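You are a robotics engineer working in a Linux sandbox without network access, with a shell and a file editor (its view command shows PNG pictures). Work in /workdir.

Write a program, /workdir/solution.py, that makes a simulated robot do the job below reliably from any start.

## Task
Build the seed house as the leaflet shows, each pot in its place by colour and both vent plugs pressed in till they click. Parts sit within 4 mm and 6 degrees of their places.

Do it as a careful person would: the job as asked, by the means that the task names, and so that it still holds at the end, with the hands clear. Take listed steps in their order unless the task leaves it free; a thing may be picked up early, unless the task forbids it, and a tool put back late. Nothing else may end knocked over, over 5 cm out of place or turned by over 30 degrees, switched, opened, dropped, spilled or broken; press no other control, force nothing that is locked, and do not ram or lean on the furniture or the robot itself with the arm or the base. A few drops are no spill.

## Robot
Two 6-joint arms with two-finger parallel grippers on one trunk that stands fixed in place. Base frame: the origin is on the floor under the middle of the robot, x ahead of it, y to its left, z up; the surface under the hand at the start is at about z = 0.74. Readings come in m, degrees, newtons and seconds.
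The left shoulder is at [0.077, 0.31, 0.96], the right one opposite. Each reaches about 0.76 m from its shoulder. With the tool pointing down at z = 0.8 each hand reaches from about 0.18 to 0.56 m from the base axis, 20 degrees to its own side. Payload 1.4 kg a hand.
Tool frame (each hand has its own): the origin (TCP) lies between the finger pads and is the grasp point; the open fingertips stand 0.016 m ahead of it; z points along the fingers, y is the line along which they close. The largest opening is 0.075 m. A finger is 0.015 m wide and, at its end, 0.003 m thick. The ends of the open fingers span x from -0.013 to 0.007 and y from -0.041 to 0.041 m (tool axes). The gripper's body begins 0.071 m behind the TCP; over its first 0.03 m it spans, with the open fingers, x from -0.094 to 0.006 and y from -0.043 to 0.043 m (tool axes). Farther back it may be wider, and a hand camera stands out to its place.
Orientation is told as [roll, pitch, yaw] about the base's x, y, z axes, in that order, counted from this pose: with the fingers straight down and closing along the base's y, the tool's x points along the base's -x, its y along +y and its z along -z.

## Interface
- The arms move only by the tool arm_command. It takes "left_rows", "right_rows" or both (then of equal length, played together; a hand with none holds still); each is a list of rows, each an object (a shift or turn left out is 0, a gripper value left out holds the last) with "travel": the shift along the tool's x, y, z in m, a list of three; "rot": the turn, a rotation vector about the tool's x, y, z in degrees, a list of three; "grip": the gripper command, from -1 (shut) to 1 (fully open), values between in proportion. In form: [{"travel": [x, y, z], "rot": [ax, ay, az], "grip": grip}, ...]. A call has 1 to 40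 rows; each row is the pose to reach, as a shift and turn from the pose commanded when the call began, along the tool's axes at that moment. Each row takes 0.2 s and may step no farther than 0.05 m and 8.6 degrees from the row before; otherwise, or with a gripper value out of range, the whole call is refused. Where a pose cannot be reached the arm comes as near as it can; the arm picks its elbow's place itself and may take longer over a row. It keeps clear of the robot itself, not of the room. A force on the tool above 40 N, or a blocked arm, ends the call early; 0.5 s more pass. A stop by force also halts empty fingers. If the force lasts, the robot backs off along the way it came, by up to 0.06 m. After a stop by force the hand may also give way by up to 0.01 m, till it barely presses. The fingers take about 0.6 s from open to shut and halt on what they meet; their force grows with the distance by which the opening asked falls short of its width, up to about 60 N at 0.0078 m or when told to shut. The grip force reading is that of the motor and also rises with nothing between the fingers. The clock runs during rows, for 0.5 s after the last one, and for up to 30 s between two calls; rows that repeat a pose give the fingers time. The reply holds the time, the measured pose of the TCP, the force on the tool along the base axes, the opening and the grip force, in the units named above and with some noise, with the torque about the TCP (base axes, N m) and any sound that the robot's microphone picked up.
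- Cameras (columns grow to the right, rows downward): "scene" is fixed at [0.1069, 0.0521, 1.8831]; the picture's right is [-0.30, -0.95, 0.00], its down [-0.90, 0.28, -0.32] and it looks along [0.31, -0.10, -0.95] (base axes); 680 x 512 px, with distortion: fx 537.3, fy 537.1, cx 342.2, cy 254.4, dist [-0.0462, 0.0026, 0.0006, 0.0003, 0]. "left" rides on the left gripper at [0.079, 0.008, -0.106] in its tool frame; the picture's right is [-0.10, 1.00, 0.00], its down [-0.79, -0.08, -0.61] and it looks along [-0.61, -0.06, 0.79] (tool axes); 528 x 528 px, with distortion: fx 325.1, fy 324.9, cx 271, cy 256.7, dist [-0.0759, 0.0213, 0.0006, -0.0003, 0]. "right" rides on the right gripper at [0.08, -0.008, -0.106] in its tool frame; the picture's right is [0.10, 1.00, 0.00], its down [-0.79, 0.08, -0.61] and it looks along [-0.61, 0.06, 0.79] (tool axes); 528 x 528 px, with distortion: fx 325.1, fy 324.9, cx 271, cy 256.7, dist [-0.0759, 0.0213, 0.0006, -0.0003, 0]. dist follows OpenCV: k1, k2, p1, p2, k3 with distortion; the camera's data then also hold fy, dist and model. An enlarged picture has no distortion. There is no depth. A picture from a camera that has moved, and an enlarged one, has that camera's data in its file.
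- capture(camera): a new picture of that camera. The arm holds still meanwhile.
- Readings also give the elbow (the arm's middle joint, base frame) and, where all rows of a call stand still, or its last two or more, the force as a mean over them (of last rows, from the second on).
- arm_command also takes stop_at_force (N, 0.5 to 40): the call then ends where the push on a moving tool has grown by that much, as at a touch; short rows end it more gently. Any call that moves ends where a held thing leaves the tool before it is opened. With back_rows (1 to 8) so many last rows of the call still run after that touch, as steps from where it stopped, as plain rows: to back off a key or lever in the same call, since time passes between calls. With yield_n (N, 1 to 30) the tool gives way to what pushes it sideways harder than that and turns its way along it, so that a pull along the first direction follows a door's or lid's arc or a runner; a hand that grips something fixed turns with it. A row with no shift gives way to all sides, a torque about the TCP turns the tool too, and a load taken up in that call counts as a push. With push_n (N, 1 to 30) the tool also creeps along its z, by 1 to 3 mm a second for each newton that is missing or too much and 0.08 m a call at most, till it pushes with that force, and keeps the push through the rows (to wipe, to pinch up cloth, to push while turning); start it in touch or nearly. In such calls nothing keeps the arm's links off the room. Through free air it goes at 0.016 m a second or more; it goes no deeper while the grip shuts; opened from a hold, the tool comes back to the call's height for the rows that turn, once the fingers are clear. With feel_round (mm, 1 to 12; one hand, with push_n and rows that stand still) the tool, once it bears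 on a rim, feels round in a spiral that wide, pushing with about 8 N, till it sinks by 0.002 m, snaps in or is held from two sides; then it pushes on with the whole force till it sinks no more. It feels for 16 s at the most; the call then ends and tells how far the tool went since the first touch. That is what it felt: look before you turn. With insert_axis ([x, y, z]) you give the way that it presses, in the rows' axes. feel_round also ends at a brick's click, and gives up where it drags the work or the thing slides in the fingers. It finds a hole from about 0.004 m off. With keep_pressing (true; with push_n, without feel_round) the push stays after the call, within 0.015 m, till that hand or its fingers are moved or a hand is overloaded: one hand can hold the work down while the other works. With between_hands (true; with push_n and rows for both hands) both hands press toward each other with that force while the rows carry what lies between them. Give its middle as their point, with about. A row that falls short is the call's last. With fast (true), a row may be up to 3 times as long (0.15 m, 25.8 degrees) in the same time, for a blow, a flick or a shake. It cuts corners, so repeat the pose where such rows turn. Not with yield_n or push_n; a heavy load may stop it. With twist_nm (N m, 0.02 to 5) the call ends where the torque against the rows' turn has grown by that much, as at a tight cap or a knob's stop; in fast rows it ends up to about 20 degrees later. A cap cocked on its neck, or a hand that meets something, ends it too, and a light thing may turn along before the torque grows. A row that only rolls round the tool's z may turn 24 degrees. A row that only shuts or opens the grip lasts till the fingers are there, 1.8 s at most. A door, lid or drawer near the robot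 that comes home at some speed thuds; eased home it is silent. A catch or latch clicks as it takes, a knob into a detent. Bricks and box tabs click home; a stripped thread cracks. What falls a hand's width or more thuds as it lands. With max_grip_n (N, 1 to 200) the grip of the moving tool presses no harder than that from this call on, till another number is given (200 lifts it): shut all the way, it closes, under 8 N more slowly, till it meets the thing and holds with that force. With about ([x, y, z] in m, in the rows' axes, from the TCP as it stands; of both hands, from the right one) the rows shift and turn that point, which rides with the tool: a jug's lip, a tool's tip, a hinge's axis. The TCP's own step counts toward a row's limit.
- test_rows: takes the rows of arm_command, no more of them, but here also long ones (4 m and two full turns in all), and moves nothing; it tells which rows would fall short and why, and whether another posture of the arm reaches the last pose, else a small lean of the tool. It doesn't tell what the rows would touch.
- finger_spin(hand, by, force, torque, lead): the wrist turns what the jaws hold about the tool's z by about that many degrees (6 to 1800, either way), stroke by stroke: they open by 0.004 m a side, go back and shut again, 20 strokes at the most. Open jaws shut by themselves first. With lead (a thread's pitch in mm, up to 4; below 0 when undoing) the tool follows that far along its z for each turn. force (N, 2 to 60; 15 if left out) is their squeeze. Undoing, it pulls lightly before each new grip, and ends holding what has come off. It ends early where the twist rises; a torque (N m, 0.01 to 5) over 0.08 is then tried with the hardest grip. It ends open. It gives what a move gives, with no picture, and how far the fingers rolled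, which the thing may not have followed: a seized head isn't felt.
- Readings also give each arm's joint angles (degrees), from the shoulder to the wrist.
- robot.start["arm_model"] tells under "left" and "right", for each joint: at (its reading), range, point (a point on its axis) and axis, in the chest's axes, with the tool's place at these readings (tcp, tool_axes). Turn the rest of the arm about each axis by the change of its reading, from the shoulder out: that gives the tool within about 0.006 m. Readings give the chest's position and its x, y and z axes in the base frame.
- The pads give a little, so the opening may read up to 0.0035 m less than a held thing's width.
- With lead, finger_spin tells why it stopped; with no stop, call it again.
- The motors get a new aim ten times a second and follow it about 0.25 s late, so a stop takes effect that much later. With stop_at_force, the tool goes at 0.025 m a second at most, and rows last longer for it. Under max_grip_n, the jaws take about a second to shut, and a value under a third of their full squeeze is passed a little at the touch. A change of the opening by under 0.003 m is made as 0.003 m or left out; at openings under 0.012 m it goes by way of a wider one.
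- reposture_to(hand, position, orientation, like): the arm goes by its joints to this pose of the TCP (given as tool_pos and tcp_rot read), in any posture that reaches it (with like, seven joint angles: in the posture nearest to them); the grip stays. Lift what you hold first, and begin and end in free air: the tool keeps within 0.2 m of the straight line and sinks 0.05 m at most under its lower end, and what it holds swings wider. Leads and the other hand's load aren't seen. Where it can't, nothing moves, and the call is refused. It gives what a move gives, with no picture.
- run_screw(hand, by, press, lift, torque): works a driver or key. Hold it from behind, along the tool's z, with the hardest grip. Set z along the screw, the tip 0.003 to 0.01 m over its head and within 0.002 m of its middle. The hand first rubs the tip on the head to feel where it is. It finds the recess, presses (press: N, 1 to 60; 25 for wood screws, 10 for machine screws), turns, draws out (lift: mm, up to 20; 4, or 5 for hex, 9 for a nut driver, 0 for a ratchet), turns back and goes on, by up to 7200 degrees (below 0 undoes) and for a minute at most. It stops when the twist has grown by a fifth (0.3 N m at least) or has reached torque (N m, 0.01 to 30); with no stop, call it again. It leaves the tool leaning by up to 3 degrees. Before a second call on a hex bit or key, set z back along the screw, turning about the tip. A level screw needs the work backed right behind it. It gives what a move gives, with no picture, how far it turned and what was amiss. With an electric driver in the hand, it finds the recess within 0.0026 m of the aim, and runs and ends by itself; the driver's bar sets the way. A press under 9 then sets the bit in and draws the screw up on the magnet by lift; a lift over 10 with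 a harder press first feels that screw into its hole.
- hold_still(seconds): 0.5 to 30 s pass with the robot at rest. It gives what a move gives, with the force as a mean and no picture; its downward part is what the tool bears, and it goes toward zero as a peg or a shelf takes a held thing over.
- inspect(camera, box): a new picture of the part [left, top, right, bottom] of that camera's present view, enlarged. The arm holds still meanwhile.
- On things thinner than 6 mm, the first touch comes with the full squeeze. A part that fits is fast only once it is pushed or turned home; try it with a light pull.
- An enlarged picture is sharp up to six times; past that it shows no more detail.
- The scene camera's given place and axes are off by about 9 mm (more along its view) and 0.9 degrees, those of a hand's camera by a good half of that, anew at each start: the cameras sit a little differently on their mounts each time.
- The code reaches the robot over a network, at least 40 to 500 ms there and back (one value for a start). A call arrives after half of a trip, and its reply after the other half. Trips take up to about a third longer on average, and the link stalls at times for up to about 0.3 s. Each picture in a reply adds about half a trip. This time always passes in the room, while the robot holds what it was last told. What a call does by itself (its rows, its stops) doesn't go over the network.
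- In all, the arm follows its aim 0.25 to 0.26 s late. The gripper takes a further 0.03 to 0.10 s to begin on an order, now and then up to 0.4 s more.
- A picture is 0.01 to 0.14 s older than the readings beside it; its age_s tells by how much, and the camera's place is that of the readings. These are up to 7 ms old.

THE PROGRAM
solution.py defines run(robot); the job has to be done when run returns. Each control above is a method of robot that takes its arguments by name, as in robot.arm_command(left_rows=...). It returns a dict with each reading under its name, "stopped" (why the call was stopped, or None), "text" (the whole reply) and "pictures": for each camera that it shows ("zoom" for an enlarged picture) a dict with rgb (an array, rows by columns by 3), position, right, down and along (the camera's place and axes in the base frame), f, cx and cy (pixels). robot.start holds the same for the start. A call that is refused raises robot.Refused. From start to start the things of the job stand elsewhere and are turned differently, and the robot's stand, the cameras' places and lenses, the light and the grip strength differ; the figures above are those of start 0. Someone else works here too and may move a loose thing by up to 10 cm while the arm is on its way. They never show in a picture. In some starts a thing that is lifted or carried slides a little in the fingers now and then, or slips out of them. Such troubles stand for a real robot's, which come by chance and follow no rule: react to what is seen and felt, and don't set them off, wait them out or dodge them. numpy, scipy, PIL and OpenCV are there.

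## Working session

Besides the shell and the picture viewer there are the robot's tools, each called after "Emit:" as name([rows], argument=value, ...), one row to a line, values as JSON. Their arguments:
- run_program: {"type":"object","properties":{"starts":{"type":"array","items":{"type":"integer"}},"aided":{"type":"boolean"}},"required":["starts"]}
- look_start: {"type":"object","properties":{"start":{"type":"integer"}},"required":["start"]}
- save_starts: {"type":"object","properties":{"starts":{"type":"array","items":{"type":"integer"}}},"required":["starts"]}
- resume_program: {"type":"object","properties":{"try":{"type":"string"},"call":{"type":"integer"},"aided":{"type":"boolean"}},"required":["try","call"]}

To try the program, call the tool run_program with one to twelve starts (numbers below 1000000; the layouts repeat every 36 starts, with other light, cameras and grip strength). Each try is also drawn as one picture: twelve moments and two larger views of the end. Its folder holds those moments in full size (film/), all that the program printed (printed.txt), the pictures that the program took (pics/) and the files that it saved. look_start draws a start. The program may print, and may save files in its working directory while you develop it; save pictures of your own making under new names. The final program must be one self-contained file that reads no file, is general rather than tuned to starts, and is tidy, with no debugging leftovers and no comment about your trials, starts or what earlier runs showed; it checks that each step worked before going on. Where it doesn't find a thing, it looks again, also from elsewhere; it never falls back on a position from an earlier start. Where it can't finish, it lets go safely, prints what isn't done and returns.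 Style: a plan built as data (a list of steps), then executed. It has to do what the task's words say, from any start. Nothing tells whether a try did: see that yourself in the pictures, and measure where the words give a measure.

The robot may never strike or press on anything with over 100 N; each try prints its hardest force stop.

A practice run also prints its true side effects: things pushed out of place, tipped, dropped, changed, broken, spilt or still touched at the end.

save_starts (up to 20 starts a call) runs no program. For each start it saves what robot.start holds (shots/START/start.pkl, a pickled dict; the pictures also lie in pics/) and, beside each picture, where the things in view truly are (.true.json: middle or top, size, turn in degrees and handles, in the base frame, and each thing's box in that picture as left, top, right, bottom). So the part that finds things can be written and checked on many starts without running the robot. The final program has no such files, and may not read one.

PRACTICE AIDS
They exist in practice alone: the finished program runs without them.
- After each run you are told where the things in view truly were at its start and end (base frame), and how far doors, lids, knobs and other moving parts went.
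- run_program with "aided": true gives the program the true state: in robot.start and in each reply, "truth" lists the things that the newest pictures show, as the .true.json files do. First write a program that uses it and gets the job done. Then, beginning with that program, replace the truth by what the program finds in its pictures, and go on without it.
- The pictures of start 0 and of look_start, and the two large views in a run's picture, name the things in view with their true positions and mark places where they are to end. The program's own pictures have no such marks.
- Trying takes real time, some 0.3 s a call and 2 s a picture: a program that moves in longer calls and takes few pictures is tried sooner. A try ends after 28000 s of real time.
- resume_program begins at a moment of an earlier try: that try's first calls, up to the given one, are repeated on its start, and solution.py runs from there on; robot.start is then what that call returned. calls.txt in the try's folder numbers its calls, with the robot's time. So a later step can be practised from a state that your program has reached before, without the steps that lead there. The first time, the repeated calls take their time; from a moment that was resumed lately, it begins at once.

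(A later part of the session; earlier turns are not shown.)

```bash
cd /workdir && ls src dev runs | head -120 && wc -l src/*.py && cat src/a_geometry.py src/b_kinematics.py src/c_shapes.py
```

```text
dev:
dims.py
e1.py
e2.py
e3.py
e4.py
fits.pkl
fits2.pkl
harness.py
k0.py
kin0.py
layouts.pkl
layouts.py
leaf0.py
lib.py
mk.sh
montage.py
ortho.py
plot.py
reach.py
t1.py
t10.py
t11.py
t12.py
t13.py
t14.py
t15.py
t16.py
t17.py
t18.py
t19.py
t2.py
t20.py
t21.py
t22.py
t23.py
t24.py
t25.py
t26.py
t27.py
t3.py
t4.py
t5.py
t6.py
t7.py
t8.py
t9.py
v0.py
x1.py
x10.py
x11.py
x2.py
x3.py
x4.py
x5.py
x6.py
x7.py
x8.py
x9.py
xfer.py

runs:
002_start1
004_start0
005_start12
005_start29
005_start4
006_start5
006_start7
007_start12
007_start29
007_start4
008_start12
008_start29
008_start4
009_start0
010_start0
011_start0
012_start0
013_start0
014_start0
015_start0
016_start0
017_start0
018_start0
019_start0
020_start0
021_start0
022_start0
023_start0
024_start0
025_start0
026_start0
027_start0
028_start0

src:
a_geometry.py
b_kinematics.py
c_shapes.py
d_vision.py
e_arm.py
f_world.py
h_skills.py
   95 src/a_geometry.py
   65 src/b_kinematics.py
  196 src/c_shapes.py
  179 src/d_vision.py
  218 src/e_arm.py
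  296 src/f_world.py
  216 src/h_skills.py
 1265 total
"""Build the seed house with a two-armed robot whose joints are soft and badly zeroed."""
import itertools
from dataclasses import dataclass, field

import cv2
import numpy as np
from scipy.optimize import least_squares
from scipy.spatial import ConvexHull
from scipy.spatial.transform import Rotation

TABLE = 0.74


class Trouble(Exception):
    """A step did not come off."""


# ---------------------------------------------------------------- geometry (m, degrees)

def shift(x=0.0, y=0.0, z=0.0):
    """Translation as a 4x4 pose; like all helpers here it also takes arrays."""
    x, y, z = np.broadcast_arrays(x, y, z)
    pose = np.tile(np.eye(4), x.shape + (1, 1))
    pose[..., 0, 3], pose[..., 1, 3], pose[..., 2, 3] = x, y, z
    return pose


def turn(axis, degrees):
    """Rotation about the axis 'x', 'y' or 'z' as a 4x4 pose."""
    angle = np.radians(degrees)
    i, j = {'x': (1, 2), 'y': (2, 0), 'z': (0, 1)}[axis]
    pose = np.tile(np.eye(4), np.shape(angle) + (1, 1))
    pose[..., i, i] = pose[..., j, j] = np.cos(angle)
    pose[..., j, i] = np.sin(angle)
    pose[..., i, j] = -np.sin(angle)
    return pose


def inverse(pose):
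    result = np.array(pose)
    result[..., :3, :3] = np.swapaxes(pose[..., :3, :3], -1, -2)
    result[..., :3, 3:] = -result[..., :3, :3] @ pose[..., :3, 3:]
    return result


def apply(pose, points):
    return np.asarray(points) @ np.swapaxes(pose[..., :3, :3], -1, -2) + (
        pose[..., None, :3, 3] if np.ndim(points) > 1 else pose[..., :3, 3])


def twist(vector):
    """Pose from a shift and a rotation vector in radians."""
    vector = np.asarray(vector, float)
    pose = shift(vector[..., 0], vector[..., 1], vector[..., 2])
    rotation = Rotation.from_rotvec(vector[..., 3:].reshape(-1, 3)).as_matrix()
    pose[..., :3, :3] = rotation.reshape(vector.shape[:-1] + (3, 3))
    return pose


def untwist(pose):
    rotation = Rotation.from_matrix(pose[..., :3, :3].reshape(-1, 3, 3)).as_rotvec()
    return np.concatenate([pose[..., :3, 3], rotation.reshape(pose.shape[:-2] + (3,))], -1)


def adjoint(pose):
    """Carries a small twist from the frame of the pose to the frame it is given in."""
    rotation, place = pose[:3, :3], pose[:3, 3]
    return np.block([[rotation, np.cross(place, rotation.T).T], [np.zeros((3, 3)), rotation]])


def norm(vectors):
    return np.linalg.norm(vectors, axis=-1)


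def unit(vectors):
    return vectors / np.maximum(norm(vectors)[..., None], 1e-12)


def heading(pose):
    return np.degrees(np.arctan2(pose[..., 1, 0], pose[..., 0, 0]))


def tilt(pose):
    return np.degrees(np.arccos(np.clip(pose[..., 2, 2], -1, 1)))


def standing(x, y, yaw=0.0, z=TABLE):
    return shift(x, y, z) @ turn('z', yaw)


def spread(across, height, lean, yaw):
    """Covariance of a pose in its own frame, from deviations in m and degrees."""
    return np.diag(np.square([across, across, height, *np.radians([lean, lean, yaw])]))


# ---------------------------------------------------------------- the arms' build

SIDE = {'left': 1, 'right': -1}
DOWN = turn('y', 180)
UPPER_ARM, FOREARM, ELBOW_RISE, WRIST, HAND, HAND_DROP = 0.264, 0.245, 0.06, 0.074, 0.1663, 0.044
JOINT_LOW = np.array([-110, -85, 20, -88, -88, -118])
JOINT_HIGH = np.array([110, 118, 170, 88, 88, 118])
FRICTION_LAG = np.array([0.23, 0.92, 0.62, 0.54, 0.48, 0.44])
OPENING = 0.075


def shoulder(side):
    return np.array([0.06, 0.3 * SIDE[side], 0.96])


def link_frames(side, q):
    """Frames after each joint (swing, shoulder, elbow, pitch, yaw, roll), then the tool's."""
    steps = [shift(*shoulder(side)) @ turn('z', q[..., 0]),
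             shift(0.02) @ turn('y', q[..., 1]),
             shift(z=UPPER_ARM) @ turn('y', q[..., 2] - 90),
             shift(FOREARM, 0, ELBOW_RISE) @ turn('y', q[..., 3]),
             shift(WRIST) @ turn('z', q[..., 4]),
             turn('x', q[..., 5]),
             shift(HAND, 0, -HAND_DROP) @ turn('y', 90)]
    return list(itertools.accumulate(steps, np.matmul))


def forward(side, q):
    return link_frames(side, q)[-1]


def backward(side, tool):
    """Joint angles for a tool pose; out of reach, the elbow's angle runs past its limit."""
    x, y, z = (tool[..., :3, i] for i in range(3))
    wrist = tool[..., :3, 3] - HAND * z - HAND_DROP * x - shoulder(side)
    swing = np.arctan2(wrist[..., 1], wrist[..., 0])
    cos, sin = np.cos(swing), np.sin(swing)
    pitch = np.arctan2(-z[..., 2], z[..., 0] * cos + z[..., 1] * sin)
    out = np.hypot(wrist[..., 0], wrist[..., 1]) - 0.02 - WRIST * np.cos(pitch)
    up = wrist[..., 2] + WRIST * np.sin(pitch)
    far, lower = np.hypot(out, up), np.hypot(FOREARM, ELBOW_RISE)
    bend = np.clip((UPPER_ARM ** 2 + far ** 2 - lower ** 2) / (2 * UPPER_ARM * far), -1, 1)
    rise = np.arctan2(up, out) + np.arccos(bend)
    fore = np.arctan2(ELBOW_RISE, FOREARM) - np.arctan2(up - UPPER_ARM * np.sin(rise),
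                                                        out - UPPER_ARM * np.cos(rise))
    top = np.stack([np.sin(pitch) * cos, np.sin(pitch) * sin, np.cos(pitch)], -1)
    beyond = 10 * np.maximum(far - UPPER_ARM - lower, 0)
    return np.degrees(np.stack([
        swing, np.pi / 2 - rise, fore + rise - beyond, pitch - fore,
        np.arcsin(np.clip(z[..., 1] * cos - z[..., 0] * sin, -1, 1)),
        np.arctan2((y * top).sum(-1), -(x * top).sum(-1))], -1))


def joint_room(q):
    """Degrees left to the nearest joint limit."""
    return np.minimum(q - JOINT_LOW, JOINT_HIGH - q).min(-1)


def gravity_load(q):
    """Rough torques of the arm's own weight on shoulder and elbow."""
    fore = np.radians(q[..., 1] + q[..., 2] - 90)
    elbow = 4.9 * np.cos(fore) + 1.4 * np.sin(fore) + 1.3 * np.cos(fore + np.radians(q[..., 3]))
    return np.stack([elbow + 8.4 * np.sin(np.radians(q[..., 1])), elbow], -1)


# ---------------------------------------------------------------- shapes of the parts

def box(size, x=0.0, y=0.0, z=0.0):
    """Planes of a box whose underside is centred on x, y, z."""
    normals = np.vstack([np.eye(3), -np.eye(3)])
    middle = np.array([x, y, z + size[2] / 2])
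    return np.c_[normals, normals @ middle + np.abs(normals) @ size / 2]


def hull(points):
    """Planes of the convex solid around some points."""
    return np.unique(ConvexHull(points).equations.round(7), axis=0) * [1, 1, 1, -1]


def placed(solids, pose, grown=0.0):
    normals = [solid[:, :3] @ pose[:3, :3].T for solid in solids]
    return [np.c_[turned, solid[:, 3] + turned @ pose[:3, 3] + grown]
            for solid, turned in zip(solids, normals)]


def stroke(start, end, step):
    """Points and directions along a straight edge, clear of its ends."""
    start, end = np.array(start, float), np.array(end, float)
    length = norm(end - start)
    trim = min(0.001, length / 4)
    count = int((length - 2 * trim) / step) + 1
    along = trim + (length - 2 * trim) * (np.arange(count) + 0.5) / count
    way = (end - start) / length
    return np.c_[start + np.outer(along, way), np.tile(way, (count, 1))]


def chain(corners, step):
    return np.vstack([stroke(a, b, step) for a, b in zip(corners, corners[1:])])


def outline(corners, step):
    return chain(corners + corners[:1], step)


def rectangle(length, width, x=0.0, y=0.0, z=0.0):
    return [(x + i * length / 2, y + j * width / 2, z)
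            for i, j in ((-1, -1), (1, -1), (1, 1), (-1, 1))]


def box_edges(size, step, x=0.0, y=0.0, z=0.0):
    low, high = rectangle(*size[:2], x, y, z), rectangle(*size[:2], x, y, z + size[2])
    return np.vstack([outline(low, step), outline(high, step)]
                     + [stroke(a, b, step) for a, b in zip(low, high)])


def circle(radius, x=0.0, y=0.0, z=0.0, count=28):
    angles = np.arange(count) * 2 * np.pi / count
    cos, sin = np.cos(angles), np.sin(angles)
    return np.c_[x + radius * cos, y + radius * sin, z + 0 * cos, -sin, cos, 0 * cos]


@dataclass
class Shape:
    """A kind of part, in a frame at the middle of its underside."""
    edges: np.ndarray  # rows of a point and a direction
    solids: list       # convex pieces that hide what is behind them
    cones: tuple = ()  # round pieces, whose outlines depend on the eye

    def seen_edges(self, eye):
        edges = [self.edges]
        for low_radius, high_radius, low, high in self.cones:
            radius = low_radius + (high_radius - low_radius) * (eye[2] - low) / (high - low)
            cos = radius / max(norm(eye[:2]), 1e-6)
            for side in (-1, 1) if abs(cos) < 0.95 else ():
                angle = np.arctan2(eye[1], eye[0]) + side * np.arccos(cos)
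                out = np.array([np.cos(angle), np.sin(angle)])
                edges.append(stroke([*low_radius * out, low], [*high_radius * out, high], 0.003))
        return np.vstack(edges)


def joined(parts):
    """One shape from shapes and their poses."""
    edges = [np.c_[apply(pose, shape.edges[:, :3]), shape.edges[:, 3:] @ pose[:3, :3].T]
             for shape, pose in parts]
    return Shape(np.vstack(edges), [s for shape, pose in parts for s in placed(shape.solids, pose)])


def round_shape(cones, circles):
    """From cut cones (lower and upper radius, lower and upper height) and sharp circles."""
    solids = [hull(np.vstack([circle(r0, z=z0, count=16), circle(r1, z=z1, count=16)])[:, :3])
              for r0, r1, z0, z1 in cones]
    return Shape(np.vstack([circle(r, z=z) for r, z in circles]), solids, cones)


BASE_SIZE = (0.250, 0.190, 0.028)
ROOF_SIZE = (0.238, 0.178, 0.0122)
HANDLE_SIZE = (0.050, 0.014, 0.024)
POST_SIZE = (0.020, 0.020, 0.125)
PANE_THICKNESS, PANE_HEIGHT = 0.003, 0.100
POT_HOLES = [(x, y) for y in (0.032, -0.032) for x in (-0.064, 0.0, 0.064)]
SOCKETS = [(x, y) for y in (0.075, -0.075) for x in (-0.105, 0.105)]
VENTS = [(-0.0675, 0.0), (0.0675, 0.0)]


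def base_shape():
    mouth = BASE_SIZE[2] - 0.0009
    edges = [box_edges(BASE_SIZE, 0.007)]
    edges += [circle(0.0198, x, y, mouth, 20) for x, y in POT_HOLES]
    edges += [outline(rectangle(0.0216, 0.0216, x, y, mouth), 0.004) for x, y in SOCKETS]
    return Shape(np.vstack(edges), [box((*BASE_SIZE[:2], mouth))])


def roof_shape():
    top = ROOF_SIZE[2]
    edges = [box_edges(ROOF_SIZE, 0.007)]
    edges += [outline(rectangle(0.208, 0.042, 0, y, top), 0.007) for y in (-0.043, 0.043)]
    edges += [circle(0.013, x, y, top - 0.0003) for x, y in VENTS]
    return Shape(np.vstack(edges), [box((*ROOF_SIZE[:2], top - 0.0004)), box(HANDLE_SIZE, z=top)])


def post_shape():
    half, groove, core, low, high = 0.010, 0.0021, 0.005, 0.0010, POST_SIZE[2] - 0.0010
    section = [(half, -half), (half, -groove), (core, -groove), (core, groove), (half, groove),
               (half, half)]
    side = np.vstack([stroke((half, y, low), (half, y, high), 0.005) for y in (-groove, groove, half)]
                     + [chain([(x, y, z) for x, y in section], 0.0015) for z in (low, high)])
    rib = box((half - groove, half - groove, high - low), *[(half + groove) / 2] * 2, low)
    quarters = turn('z', np.arange(4) * 90)
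    return Shape(np.vstack([np.c_[apply(q, side[:, :3]), apply(q, side[:, 3:])] for q in quarters]),
                 [box((2 * core, 2 * core, high - low), z=low)]
                 + [placed([rib], quarter)[0] for quarter in quarters])


def pane_shape(length):
    end, top, bar, cut = length / 2, PANE_HEIGHT, 0.009, 0.003
    rim = [(cut - end, top), (-end, top - cut), (-end, cut), (cut - end, 0), (end - cut, 0),
           (end, cut), (end, top - cut), (end - cut, top)]
    window = [(bar - end, bar), (end - bar, bar), (end - bar, top - bar), (bar - end, top - bar)]
    faces = (-PANE_THICKNESS / 2, PANE_THICKNESS / 2)
    edges = [outline([(x, y, z) for x, z in corners], 0.005)
             for corners in (rim, window) for y in faces]
    solids = [box((length - 2 * cut, PANE_THICKNESS, bar), z=z) for z in (0, top - bar)]
    solids += [box((bar, PANE_THICKNESS, top - 2 * cut), x, z=cut)
               for x in (bar / 2 - end, end - bar / 2)]
    return Shape(np.vstack(edges), solids)


def pot_shape():
    return round_shape([(0.0158, 0.0166, 0, 0.002), (0.0166, 0.0205, 0.002, 0.036),
                        (0.022, 0.022, 0.036, 0.046)],
                       [(0.0158, 0), (0.022, 0.036), (0.022, 0.046), (0.0202, 0.046)])


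def plug_shape():
    return round_shape([(0.018, 0.018, 0.006, 0.0085), (0.011, 0.011, 0.009, 0.0235)],
                       [(0.018, 0.006), (0.017, 0.009), (0.011, 0.0235), (0.0095, 0.025)])


# A finger, in the tool's axes with y counted outward from its inner face.
FINGER_BACK = [(-0.0355, 0, -0.027), (-0.0251, 0, -0.011), (-0.0174, 0, 0.001), (-0.0093, 0, 0.010),
               (-0.0044, 0, 0.0154)]
FINGER_FRONT = [(0.007, 0.0025, 0.0146), (0.007, 0.0038, 0.007), (0.007, 0.0054, -0.002),
                (0.007, 0.0073, -0.013), (0.007, 0.0132, -0.027)]
FINGER_SLICES = [(0.0152, -0.005, 0.003), (0.001, -0.0174, 0.005), (-0.013, -0.0265, 0.0075),
                 (-0.035, -0.043, 0.016), (-0.050, -0.064, 0.023), (-0.075, -0.094, 0.026)]


def on_fingers(points, opening):
    return [(np.array(points) + [0, opening / 2, 0]) * [1, side, 1] for side in (-1, 1)]


def finger_shape():
    """The outline of the open fingers as the hand's own camera sees it."""
    fingers = on_fingers(FINGER_BACK + FINGER_FRONT, OPENING)
    return Shape(np.vstack([chain(finger, 0.0016) for finger in fingers]), [])


def gripper_solids(opening):
    slices = [[(x, y, z) for x in (back, 0.007) for y in (0, thick)]
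              for z, back, thick in FINGER_SLICES]
    pieces = [piece for i, j in ((0, 2), (2, 4), (4, 5))
              for piece in on_fingers(slices[i] + slices[j], opening)]
    return [hull(piece) for piece in pieces] + [box((0.1, 0.09, 0.045), -0.044, 0, -0.101)]


WRIST_SOLIDS = [box((0.08, 0.08, 0.17), -0.044, 0, -0.27), box((0.11, 0.045, 0.045), 0.05, 0, -0.145)]


def hand_balls(opening):
    """Balls (middle, radius) that trace the fingers, the gripper's body and the camera."""
    z, back, thick = np.array(FINGER_SLICES[::-1]).T
    points = [(x, y, level) for level in (0.015, 0.008, 0.001, -0.008, -0.018, -0.03, -0.042, -0.055)
              for x in np.linspace(np.interp(level, z, back), 0.007, 3 if level > -0.02 else 5)
              for y in (0, np.interp(level, z, thick))]
    fingers = np.vstack(on_fingers(points, opening))
    body = [(x, y, -0.078, 0.022) for x in (-0.08, -0.044, -0.01) for y in (-0.033, 0, 0.033)]
    stalk = [(x, 0, -0.124, 0.012) for x in (0.005, 0.03, 0.05)] + [(0.077, 0, -0.122, 0.024)]
    wrist = [(-0.044, 0, level, 0.036) for level in (-0.115, -0.145, -0.175)]
    return np.vstack([np.c_[fingers, np.zeros(len(fingers))], body, stalk, wrist])
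```

```bash
cd /workdir && cat src/d_vision.py src/e_arm.py
```

```text
# ---------------------------------------------------------------- pictures and edge fitting

LINEAR_LIGHT = (np.arange(256, dtype=np.float32) / 255) ** 2.2


class Picture:
    """A picture together with its lens and its camera's pose in the room."""

    def __init__(self, data):
        self.rgb = np.ascontiguousarray(data['rgb'], np.uint8)
        self.size = np.array(self.rgb.shape[1::-1])
        self.focal = np.array([data['f'], data.get('fy', data['f'])])
        self.middle = np.array([data['cx'], data['cy']])
        self.lens = np.array(data.get('dist', np.zeros(5)), float)
        self.pose = shift(*data['position'])
        axes = np.array([data['right'], data['down'], data['along']]).T
        self.pose[:3, :3] = Rotation.from_matrix(axes).as_matrix()
        self.doubt = np.zeros((6, 6))
        self.blinds = []
        self.maps = {}

    def move(self, correction):
        self.pose, self.blinds = correction @ self.pose, placed(self.blinds, correction)

    def project(self, points):
        """Pixels of points in the room; what the lens cannot see lands far outside."""
        local = apply(inverse(self.pose), points)
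        flat = local[..., :2] / np.maximum(local[..., 2:], 1e-6)
        square = (flat ** 2).sum(-1, keepdims=True)
        k1, k2, p1, p2, _ = self.lens
        skew = np.array([p2, p1])
        bent = flat * (1 + k1 * square + k2 * square ** 2 + 2 * (flat @ skew)[..., None])
        return np.where(square < 2.5, (bent + square * skew) * self.focal + self.middle, -1e4)

    def rays(self, pixels):
        matrix = np.diag([*self.focal, 1])
        matrix[:2, 2] = self.middle
        flat = cv2.undistortPoints(np.array(pixels, float).reshape(-1, 1, 2), matrix, self.lens)
        return np.c_[flat[:, 0], np.ones(len(flat))] @ self.pose[:3, :3].T

    def covers(self, pixels, margin=3):
        return ((pixels > margin) & (pixels < self.size - 1 - margin)).all(-1)

    def edge_strength(self, pixels, layers, blur):
        """How strong the edges near these pixels are, in one of eight directions each."""
        scale = max(1, int(blur / 1.4))
        if blur not in self.maps:
            image = self.rgb.astype(np.float32)
            light = image.mean(2, keepdims=True)
            tones = np.dstack([0.8 * (image - light), light]) / np.sqrt(light + 12)
            tones = cv2.GaussianBlur(tones, (0, 0), max(0.7, blur / 2.5))
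            right, down = (cv2.Sobel(tones, -1, i, 1 - i) * max(1, blur / 2.5) for i in (1, 0))
            rr, rd, dd = (right * right).sum(2), (right * down).sum(2), (down * down).sum(2)
            strength, angle = (rr + dd) / (rr + dd + 6), np.arctan2(2 * rd, rr - dd)
            maps = [strength * np.exp(3 * np.cos(angle - np.float32(k * np.pi / 4)) - 3)
                    for k in range(8)]
            maps = np.array([cv2.GaussianBlur(m, (0, 0), blur * 0.8)[::scale, ::scale]
                             for m in maps])
            self.maps[blur] = (maps - 0.7 * maps.mean(0)).astype(np.float16)
        maps = self.maps[blur]
        cells = np.clip(np.round(pixels / scale), 0, np.array(maps.shape[:0:-1]) - 1).astype(int)
        return maps[layers, cells[..., 1], cells[..., 0]] * self.covers(pixels).astype(float)


def sample(image, pixels, method=cv2.INTER_LINEAR):
    pixels = pixels.astype(np.float32)
    return cv2.remap(image, pixels[..., 0], pixels[..., 1], method,
                     borderMode=cv2.BORDER_REPLICATE)


def hidden(eye, points, solids):
    """Which of the points the solids hide from the eye."""
    result = np.zeros(len(points), bool)
    for solid in solids:
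        room = solid[:, 3] - solid[:, :3] @ eye
        rate = (points - eye) @ solid[:, :3].T
        cross = room / np.where(np.abs(rate) < 1e-12, 1e-12, rate)
        enter = np.where(rate < -1e-12, cross, 0).max(1)
        leave = np.where(rate >= -1e-12, cross, 1).min(1)
        result |= (np.maximum(enter, 0) < np.minimum(leave, 1))
    return result


def visible_edges(picture, shape, pose, blinds, margin=3):
    eye = picture.pose[:3, 3]
    edges = shape.seen_edges(apply(inverse(pose), eye))
    edges = edges[picture.covers(picture.project(apply(pose, edges[:, :3])), margin)]
    solids = [*placed(shape.solids, pose, -0.0001), *picture.blinds, *blinds]
    return edges[~hidden(eye, apply(pose, edges[:, :3]), solids)]


def edge_motion(picture, pose, edges):
    """Pixels of edge points, their normals, and how a twist moves them along those."""
    pixels = picture.project(apply(pose, edges[:, :3]))
    along = unit(picture.project(apply(pose, edges[:, :3] + 1e-5 * edges[:, 3:])) - pixels)
    normals = along[:, ::-1] * [-1, 1]
    moved = picture.project(apply(pose @ twist(1e-6 * np.eye(6)), edges[:, :3]))
    return pixels, normals, 1e6 * ((moved - pixels) * normals).sum(-1).T


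def edge_offsets(picture, pixels, normals, reach):
    """How far along its normal each pixel lies from the likeliest edge, and how clear that is."""
    steps = np.arange(-reach - 2, reach + 2.01, 0.5)
    lines = pixels[:, None] + steps[:, None] * normals[:, None]
    beside = normals[:, None, ::-1] * [-1, 1]
    linear = LINEAR_LIGHT[picture.rgb]
    profile = sum(sample(linear, lines + k * beside, cv2.INTER_CUBIC) for k in (-1, 0, 1)) / 3
    change = norm(profile[:, 3:] - profile[:, :-3])
    level = np.maximum(profile[:, 4:-1] + profile[:, 1:-4], 0).mean(2) / 2
    steps = (steps[3:] + steps[:-3])[1:-1] / 2
    before, here, after = change[:, :-2], change[:, 1:-1], change[:, 2:]
    clear = here ** 2 / (here ** 2 + 0.015 * (level + 0.006) ** 1.5)
    clear *= (here >= before) & (here > after)
    rows, peak = np.arange(len(pixels)), np.argmax(clear * np.exp(-(steps / reach) ** 2), 1)
    before, here, after = before[rows, peak], here[rows, peak], after[rows, peak]
    between = (before - after) / np.minimum(before - 2 * here + after, -1e-6) / 4
    return steps[peak] + np.clip(between, -0.25, 0.25), clear[rows, peak]


@dataclass
class Fit:
    pose: np.ndarray
    information: np.ndarray  # what the edges alone tell about a twist of the pose
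    agreement: float         # share of the visible edge points that lie on an edge
    points: int


def search_pose(picture, shape, pose, doubt, blinds, random):
    """Anneals a swarm of poses drawn from the doubt onto the picture's edges."""
    edges = visible_edges(picture, shape, pose, blinds, margin=-20)
    if len(edges) < 12:
        return pose
    edges = edges[random.permutation(len(edges))[:160]]
    _, normals, motion = edge_motion(picture, pose, edges)
    layers = np.round(np.arctan2(normals[:, 1], normals[:, 0]) * 8 / np.pi).astype(int) % 8
    root = np.linalg.cholesky(doubt + 1e-12 * np.eye(6))
    sizes, axes = np.linalg.eigh(root.T @ motion.T @ motion @ root / len(edges))
    root, sizes = root @ axes, np.sqrt(np.maximum(sizes, 1e-6))
    swarm = random.normal(size=(2500 if sizes[-1] > 5 else 600, 6))
    for blur in [blur for blur in (8, 5, 3, 2, 1.3, 1) if blur < max(sizes[-1] / 1.5, 1.5)]:
        for _ in range(2):
            pixels = picture.project(apply(pose @ twist(swarm @ root.T), edges[:, :3]))
            score = picture.edge_strength(pixels, layers, blur).mean(1)
            score = score / max(score.max(), 1e-3) - 0.008 * (swarm ** 2).sum(1)
            best = swarm[np.argsort(-score)[:40]]
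            jitter = random.normal(size=(12, 40, 6)) * np.minimum(0.45 * blur / sizes, 0.4)
            swarm = np.vstack([best, *(best + jitter)])
    return pose @ twist(root @ swarm[0])


def fit_pose(pictures, shape, guess, doubt, blinds=()):
    """Fits a shape to pictures taken from one place, starting from a doubtful guess."""
    pose = search_pose(pictures[0], shape, guess, doubt, blinds, np.random.default_rng(0))
    prior = np.linalg.inv(doubt + 1e-12 * np.eye(6))
    for reach in (3, 3, 2, 2, 1.5, 1.5):
        if reach > 1.5:
            seen = [visible_edges(picture, shape, pose, blinds) for picture in pictures]
        if sum(map(len, seen)) < 12:
            return Fit(guess, np.zeros((6, 6)), 0.0, 0)
        rows = []
        for picture, edges in zip(pictures, seen):
            if len(edges):
                pixels, normals, motion = edge_motion(picture, pose, edges)
                zoom = (picture.focal[0] / pictures[0].focal[0]) ** 0.6
                offsets, clear = edge_offsets(picture, pixels, normals, round(2 * reach * zoom) / 2)
                rows.append(np.c_[motion / zoom, offsets / zoom, clear])
        rows = np.vstack(rows)
        motion, offsets, clear = rows[:, :6], rows[:, 6], rows[:, 7]
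        away, step = untwist(inverse(guess) @ pose), np.zeros(6)
        for _ in range(4):
            weights = clear / (1 + ((offsets - motion @ step) / (0.25 * reach)) ** 2) ** 2
            information = motion.T * weights @ motion / 0.7 ** 2
            pull = motion.T @ (weights * offsets) / 0.7 ** 2 - prior @ away
            step = np.linalg.solve(information + prior, pull)
        pose = pose @ twist(step)
    good = (np.abs(offsets - motion @ step) < 0.7) & (clear > 0.4)
    return Fit(pose, information, good.mean(), len(good))


# ---------------------------------------------------------------- one arm: calibration and motion

CAMERA_MOUNT = {'left': twist([0.0794, 0.0078, -0.1063, -0.4965, -0.5476, 1.6028]),
                'right': twist([0.0795, -0.0078, -0.1068, -0.5336, -0.4838, 1.4161])}
# Joint zeros (6), sag of shoulder and elbow (2), play of the swing joint (1), camera mount (6).
ERROR_MEAN = np.r_[np.zeros(6), 0.1, 0.3, -0.16, np.zeros(6)]
ERROR_SPREAD = np.r_[1, 1, 1.2, 2.5, 2, 3, 0.06, 0.3, 0.05, 0.003, 0.003, 0.0056, [0.005] * 3]
JOINT_NOISE = np.array([0.06, 0.06, 0.06, 0.08, 0.08, 0.08])


def true_joints(errors, read, lead=0.0):
    """Where the joints are when they read so; lead (-1 to 1) is the way the swing last went."""
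    joints = read + errors[:6]
    joints[..., 0] += errors[8] * lead
    joints[..., 1:3] += errors[6:8] * (gravity_load(read) - [8.5, 5.2])
    return joints


def stride(first, second):
    """Distance and angle between poses."""
    step = untwist(inverse(first) @ second)
    return norm(step[..., :3]), np.degrees(norm(step[..., 3:]))


class Arm:
    """Moves and looks in true room coordinates, learning its own errors from a landmark."""

    def __init__(self, robot, side):
        self.robot, self.side = robot, side
        self.errors, self.error_doubt = ERROR_MEAN.copy(), np.diag(ERROR_SPREAD ** 2)
        self.prior, self.prior_root = self.errors.copy(), np.diag(ERROR_SPREAD)
        self.sightings = []
        self.load, self.in_hand, self.lead = None, None, 0.0
        self.note(robot.start)
        self.aim = self.read.copy()

    def note(self, reply):
        tool = shift(*reply[f'{self.side}_tool_pos'])
        tool[:3, :3] = Rotation.from_euler('xyz', reply[f'{self.side}_tcp_rot'], True).as_matrix()
        self.read = backward(self.side, tool @ DOWN)
        self.opening = reply[f'{self.side}_grip_width']
        self.reply = reply

    @property
    def mount(self):
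        return CAMERA_MOUNT[self.side] @ twist(self.errors[9:])

    @property
    def joints(self):
        return true_joints(self.errors, self.read, self.lead)

    @property
    def tool(self):
        return forward(self.side, self.joints)

    def readings_for(self, joints):
        read = joints - self.errors[:6]
        for _ in range(2):
            read = read + joints - true_joints(self.errors, read)
        return read

    def camera(self, errors, read, lead):
        tool = forward(self.side, true_joints(errors, read, lead))
        return tool @ CAMERA_MOUNT[self.side] @ twist(errors[9:])

    def camera_motion(self, read, lead):
        """How the camera's pose changes with each of the errors."""
        pose = self.camera(self.errors, read, lead)
        moved = [self.camera(self.errors + step, read, lead) for step in 1e-5 * np.eye(15)]
        return 1e5 * untwist(inverse(pose) @ np.array(moved)).T

    def look(self, region=None):
        """A picture from the hand, or an enlarged region of it."""
        if region is None:
            picture = Picture(self.robot.capture(camera=self.side)['pictures'][self.side])
            self.read = backward(self.side, picture.pose @ inverse(CAMERA_MOUNT[self.side]))
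        else:
            reply = self.robot.inspect(camera=self.side, box=[float(edge) for edge in region])
            picture = Picture(reply['pictures']['zoom'])
        tool = forward(self.side, self.read)
        picture.pose = inverse(tool @ CAMERA_MOUNT[self.side]) @ picture.pose
        lead = self.lead
        picture.pose = self.camera(self.errors, self.read, lead) @ picture.pose
        motion = self.camera_motion(self.read, lead)
        picture.doubt = (motion @ self.error_doubt @ motion.T
                         + motion[:, :6] * JOINT_NOISE ** 2 @ motion[:, :6].T)
        picture.blinds = placed(gripper_solids(self.opening), self.tool, 0.0015)
        return picture

    def solids(self):
        """What of this arm may hide things from the other hand's camera."""
        frames = link_frames(self.side, self.joints)
        return (placed(gripper_solids(self.opening) + WRIST_SOLIDS, frames[-1], 0.003)
                + placed([box((FOREARM + 0.12, 0.08, 0.09), FOREARM / 2, 0, 0.015)], frames[2]))

    def find_fingers(self, picture):
        """Learns how the camera sits on the hand from the open fingers in its picture."""
        picture.pose, picture.blinds = CAMERA_MOUNT[self.side], []
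        carry = adjoint(picture.pose)
        doubt = np.diag(ERROR_SPREAD[9:] ** 2)
        fit = fit_pose([picture], finger_shape(), np.eye(4), carry @ doubt @ carry.T)
        if fit.agreement < 0.6:
            return False
        doubt = np.linalg.inv(carry.T @ fit.information @ carry + np.linalg.inv(doubt))
        self.prior[9:] = untwist(inverse(picture.pose) @ inverse(fit.pose) @ picture.pose)
        self.prior_root[9:, 9:] = np.linalg.cholesky(doubt + spread(0.0004, 0.0005, 0.1, 0.1))
        self.errors, self.error_doubt = self.prior.copy(), self.prior_root @ self.prior_root.T
        return True

    def sight(self, picture, fit, landmark):
        """Notes how a numbered landmark that stands on the table was seen."""
        lead = self.lead
        seen = inverse(picture.pose) @ fit.pose
        motion = adjoint(inverse(seen)) @ self.camera_motion(self.read, lead)[:, :6]
        doubt = (np.linalg.inv(fit.information) * 2 + motion * JOINT_NOISE ** 2 @ motion.T
                 + spread(0.0001, 0.0003, 0.1, 0.03))
        weight = np.linalg.inv(np.linalg.cholesky(doubt))
        self.sightings.append((self.read, lead, seen, weight, landmark))

    def reset_aim(self):
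        """Makes the robot's commanded pose a known one, right where the hand is."""
        tool = forward(self.side, self.read)
        angles = Rotation.from_matrix((tool @ DOWN)[:3, :3]).as_euler('xyz', True)
        self.aim = self.read.copy()
        self.note(self.robot.reposture_to(hand=self.side, position=tool[:3, 3].tolist(),
                                          orientation=angles.tolist()))

    def send(self, aims, opening=None, **options):
        """Plays joint aims as rows, one each 0.2 s; tells whether the robot got through them."""
        aims = np.vstack([self.aim, aims])
        swing = self.read[0]
        poses = forward(self.side, aims)
        far, angle = stride(poses[:-1], poses[1:])
        pieces = np.ceil(np.maximum(far / 0.047, angle / 8.1) + 1e-9).astype(int)
        aims = np.vstack([np.linspace(a, b, n + 1)[1:] for a, b, n in zip(aims, aims[1:], pieces)])
        grip = {} if opening is None else {'grip': float(np.clip(2 * opening / OPENING - 1, -1, 1))}
        for chunk in np.array_split(aims, (len(aims) + 39) // 40):
            steps = untwist(inverse(forward(self.side, self.aim)) @ forward(self.side, chunk))
            rows = [{'travel': step[:3].tolist(), 'rot': np.degrees(step[3:]).tolist(), **grip}
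                    for step in steps]
            self.note(self.robot.arm_command(**{f'{self.side}_rows': rows}, **options))
            self.aim = chunk[-1]
            if self.reply['stopped']:
                self.aim = self.read.copy()
                return False
        if np.abs(aims[:, 0] - swing).max() > 2 * FRICTION_LAG[0]:
            self.lead = np.clip((self.aim[0] - self.read[0]) / 0.15, -1, 1)
        else:
            self.lead = np.clip(self.lead - (self.read[0] - swing) / ERROR_MEAN[8], -1, 1)
        return True

    def paced(self, path, speed):
        """Joint angles along a path, one set per row, easing in and out."""
        poses = forward(self.side, path)
        far, angle = stride(poses[:-1], poses[1:])
        cost = np.r_[0, np.cumsum(np.maximum(far, angle * 0.0045) + 1e-9)]
        count = int(cost[-1] / (0.2 * speed)) + 2
        time = np.arange(1, count + 1) / count
        along = cost[-1] * (time - 0.05 * np.sin(2 * np.pi * time))
        return np.stack([np.interp(along, cost, joint) for joint in path.T], 1)

    def leading(self, joints):
        """Aims that run ahead of the wanted joint angles by the lag that friction causes."""
        reads, last = self.readings_for(joints), self.readings_for(self.joints)
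        lead, aims = np.clip((self.aim - self.read) / FRICTION_LAG, -1, 1), []
        for read in reads:
            lead, last = np.clip(lead + (read - last) / 0.12, -1, 1), read
            aims.append(read + lead * (FRICTION_LAG - self.errors[8] * np.eye(6)[0]))
        return np.array(aims)

    def follow(self, paths, speed=0.16, opening=None, rest=1):
        """Runs along joint paths, pausing between them."""
        rows = [self.paced(path, speed) for path in paths]
        joints = np.vstack([part for leg in rows for part in (leg, leg[-1:])] + [rows[-1][-1]] * rest)
        return self.send(self.leading(joints), opening)

    def line(self, start, end):
        """Joint path that takes the tool straight from one pose to another."""
        steps = np.linspace(0, 1, 21)[:, None] * untwist(inverse(start) @ end)
        return backward(self.side, start @ twist(steps))

    def set_fingers(self, opening, **options):
        return self.send([self.aim] * 2, opening, **options)


def calibrate(arms):
    """Refits the arms' errors to all their sightings; returns the landmarks' poses."""
    arms = [arm for arm in arms if arm.sightings]
    data = [[np.array(column) for column in zip(*arm.sightings)] for arm in arms]
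    weights, marks = (np.concatenate([columns[i] for columns in data]) for i in (3, 4))
    marks, first, which = np.unique(marks, return_index=True, return_inverse=True)
    count = 15 * len(arms)

    def seen_poses(values):
        return np.concatenate([
            arm.camera(arm.prior + arm.prior_root @ own, read, lead) @ seen
            for arm, own, (read, lead, seen, _, _) in zip(arms, values[:count].reshape(-1, 15), data)])

    def landmarks(values):
        return standing(*(values[count:].reshape(-1, 3) * [0.01, 0.01, 1]).T)

    def misfit(values):
        off = untwist(inverse(landmarks(values)[which]) @ seen_poses(values))
        off = (weights @ off[..., None])[..., 0]
        return np.r_[(off / (1 + norm(off)[:, None] ** 2 / 30) ** 0.3).ravel(), values[:count]]

    start = np.concatenate([np.linalg.solve(arm.prior_root, arm.errors - arm.prior) for arm in arms])
    poses = seen_poses(start)[first]
    start = np.r_[start, np.c_[poses[:, :2, 3] / 0.01, heading(poses)].ravel()]
    result = least_squares(misfit, start, method='lm', max_nfev=25 * len(start))
    doubt = np.linalg.inv(result.jac.T @ result.jac)
    for index, arm in enumerate(arms):
        own = slice(15 * index, 15 * index + 15)
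        arm.errors = arm.prior + arm.prior_root @ result.x[own]
        arm.error_doubt = arm.prior_root @ doubt[own, own] @ arm.prior_root.T
    return dict(zip(marks.tolist(), landmarks(result.x)))
```

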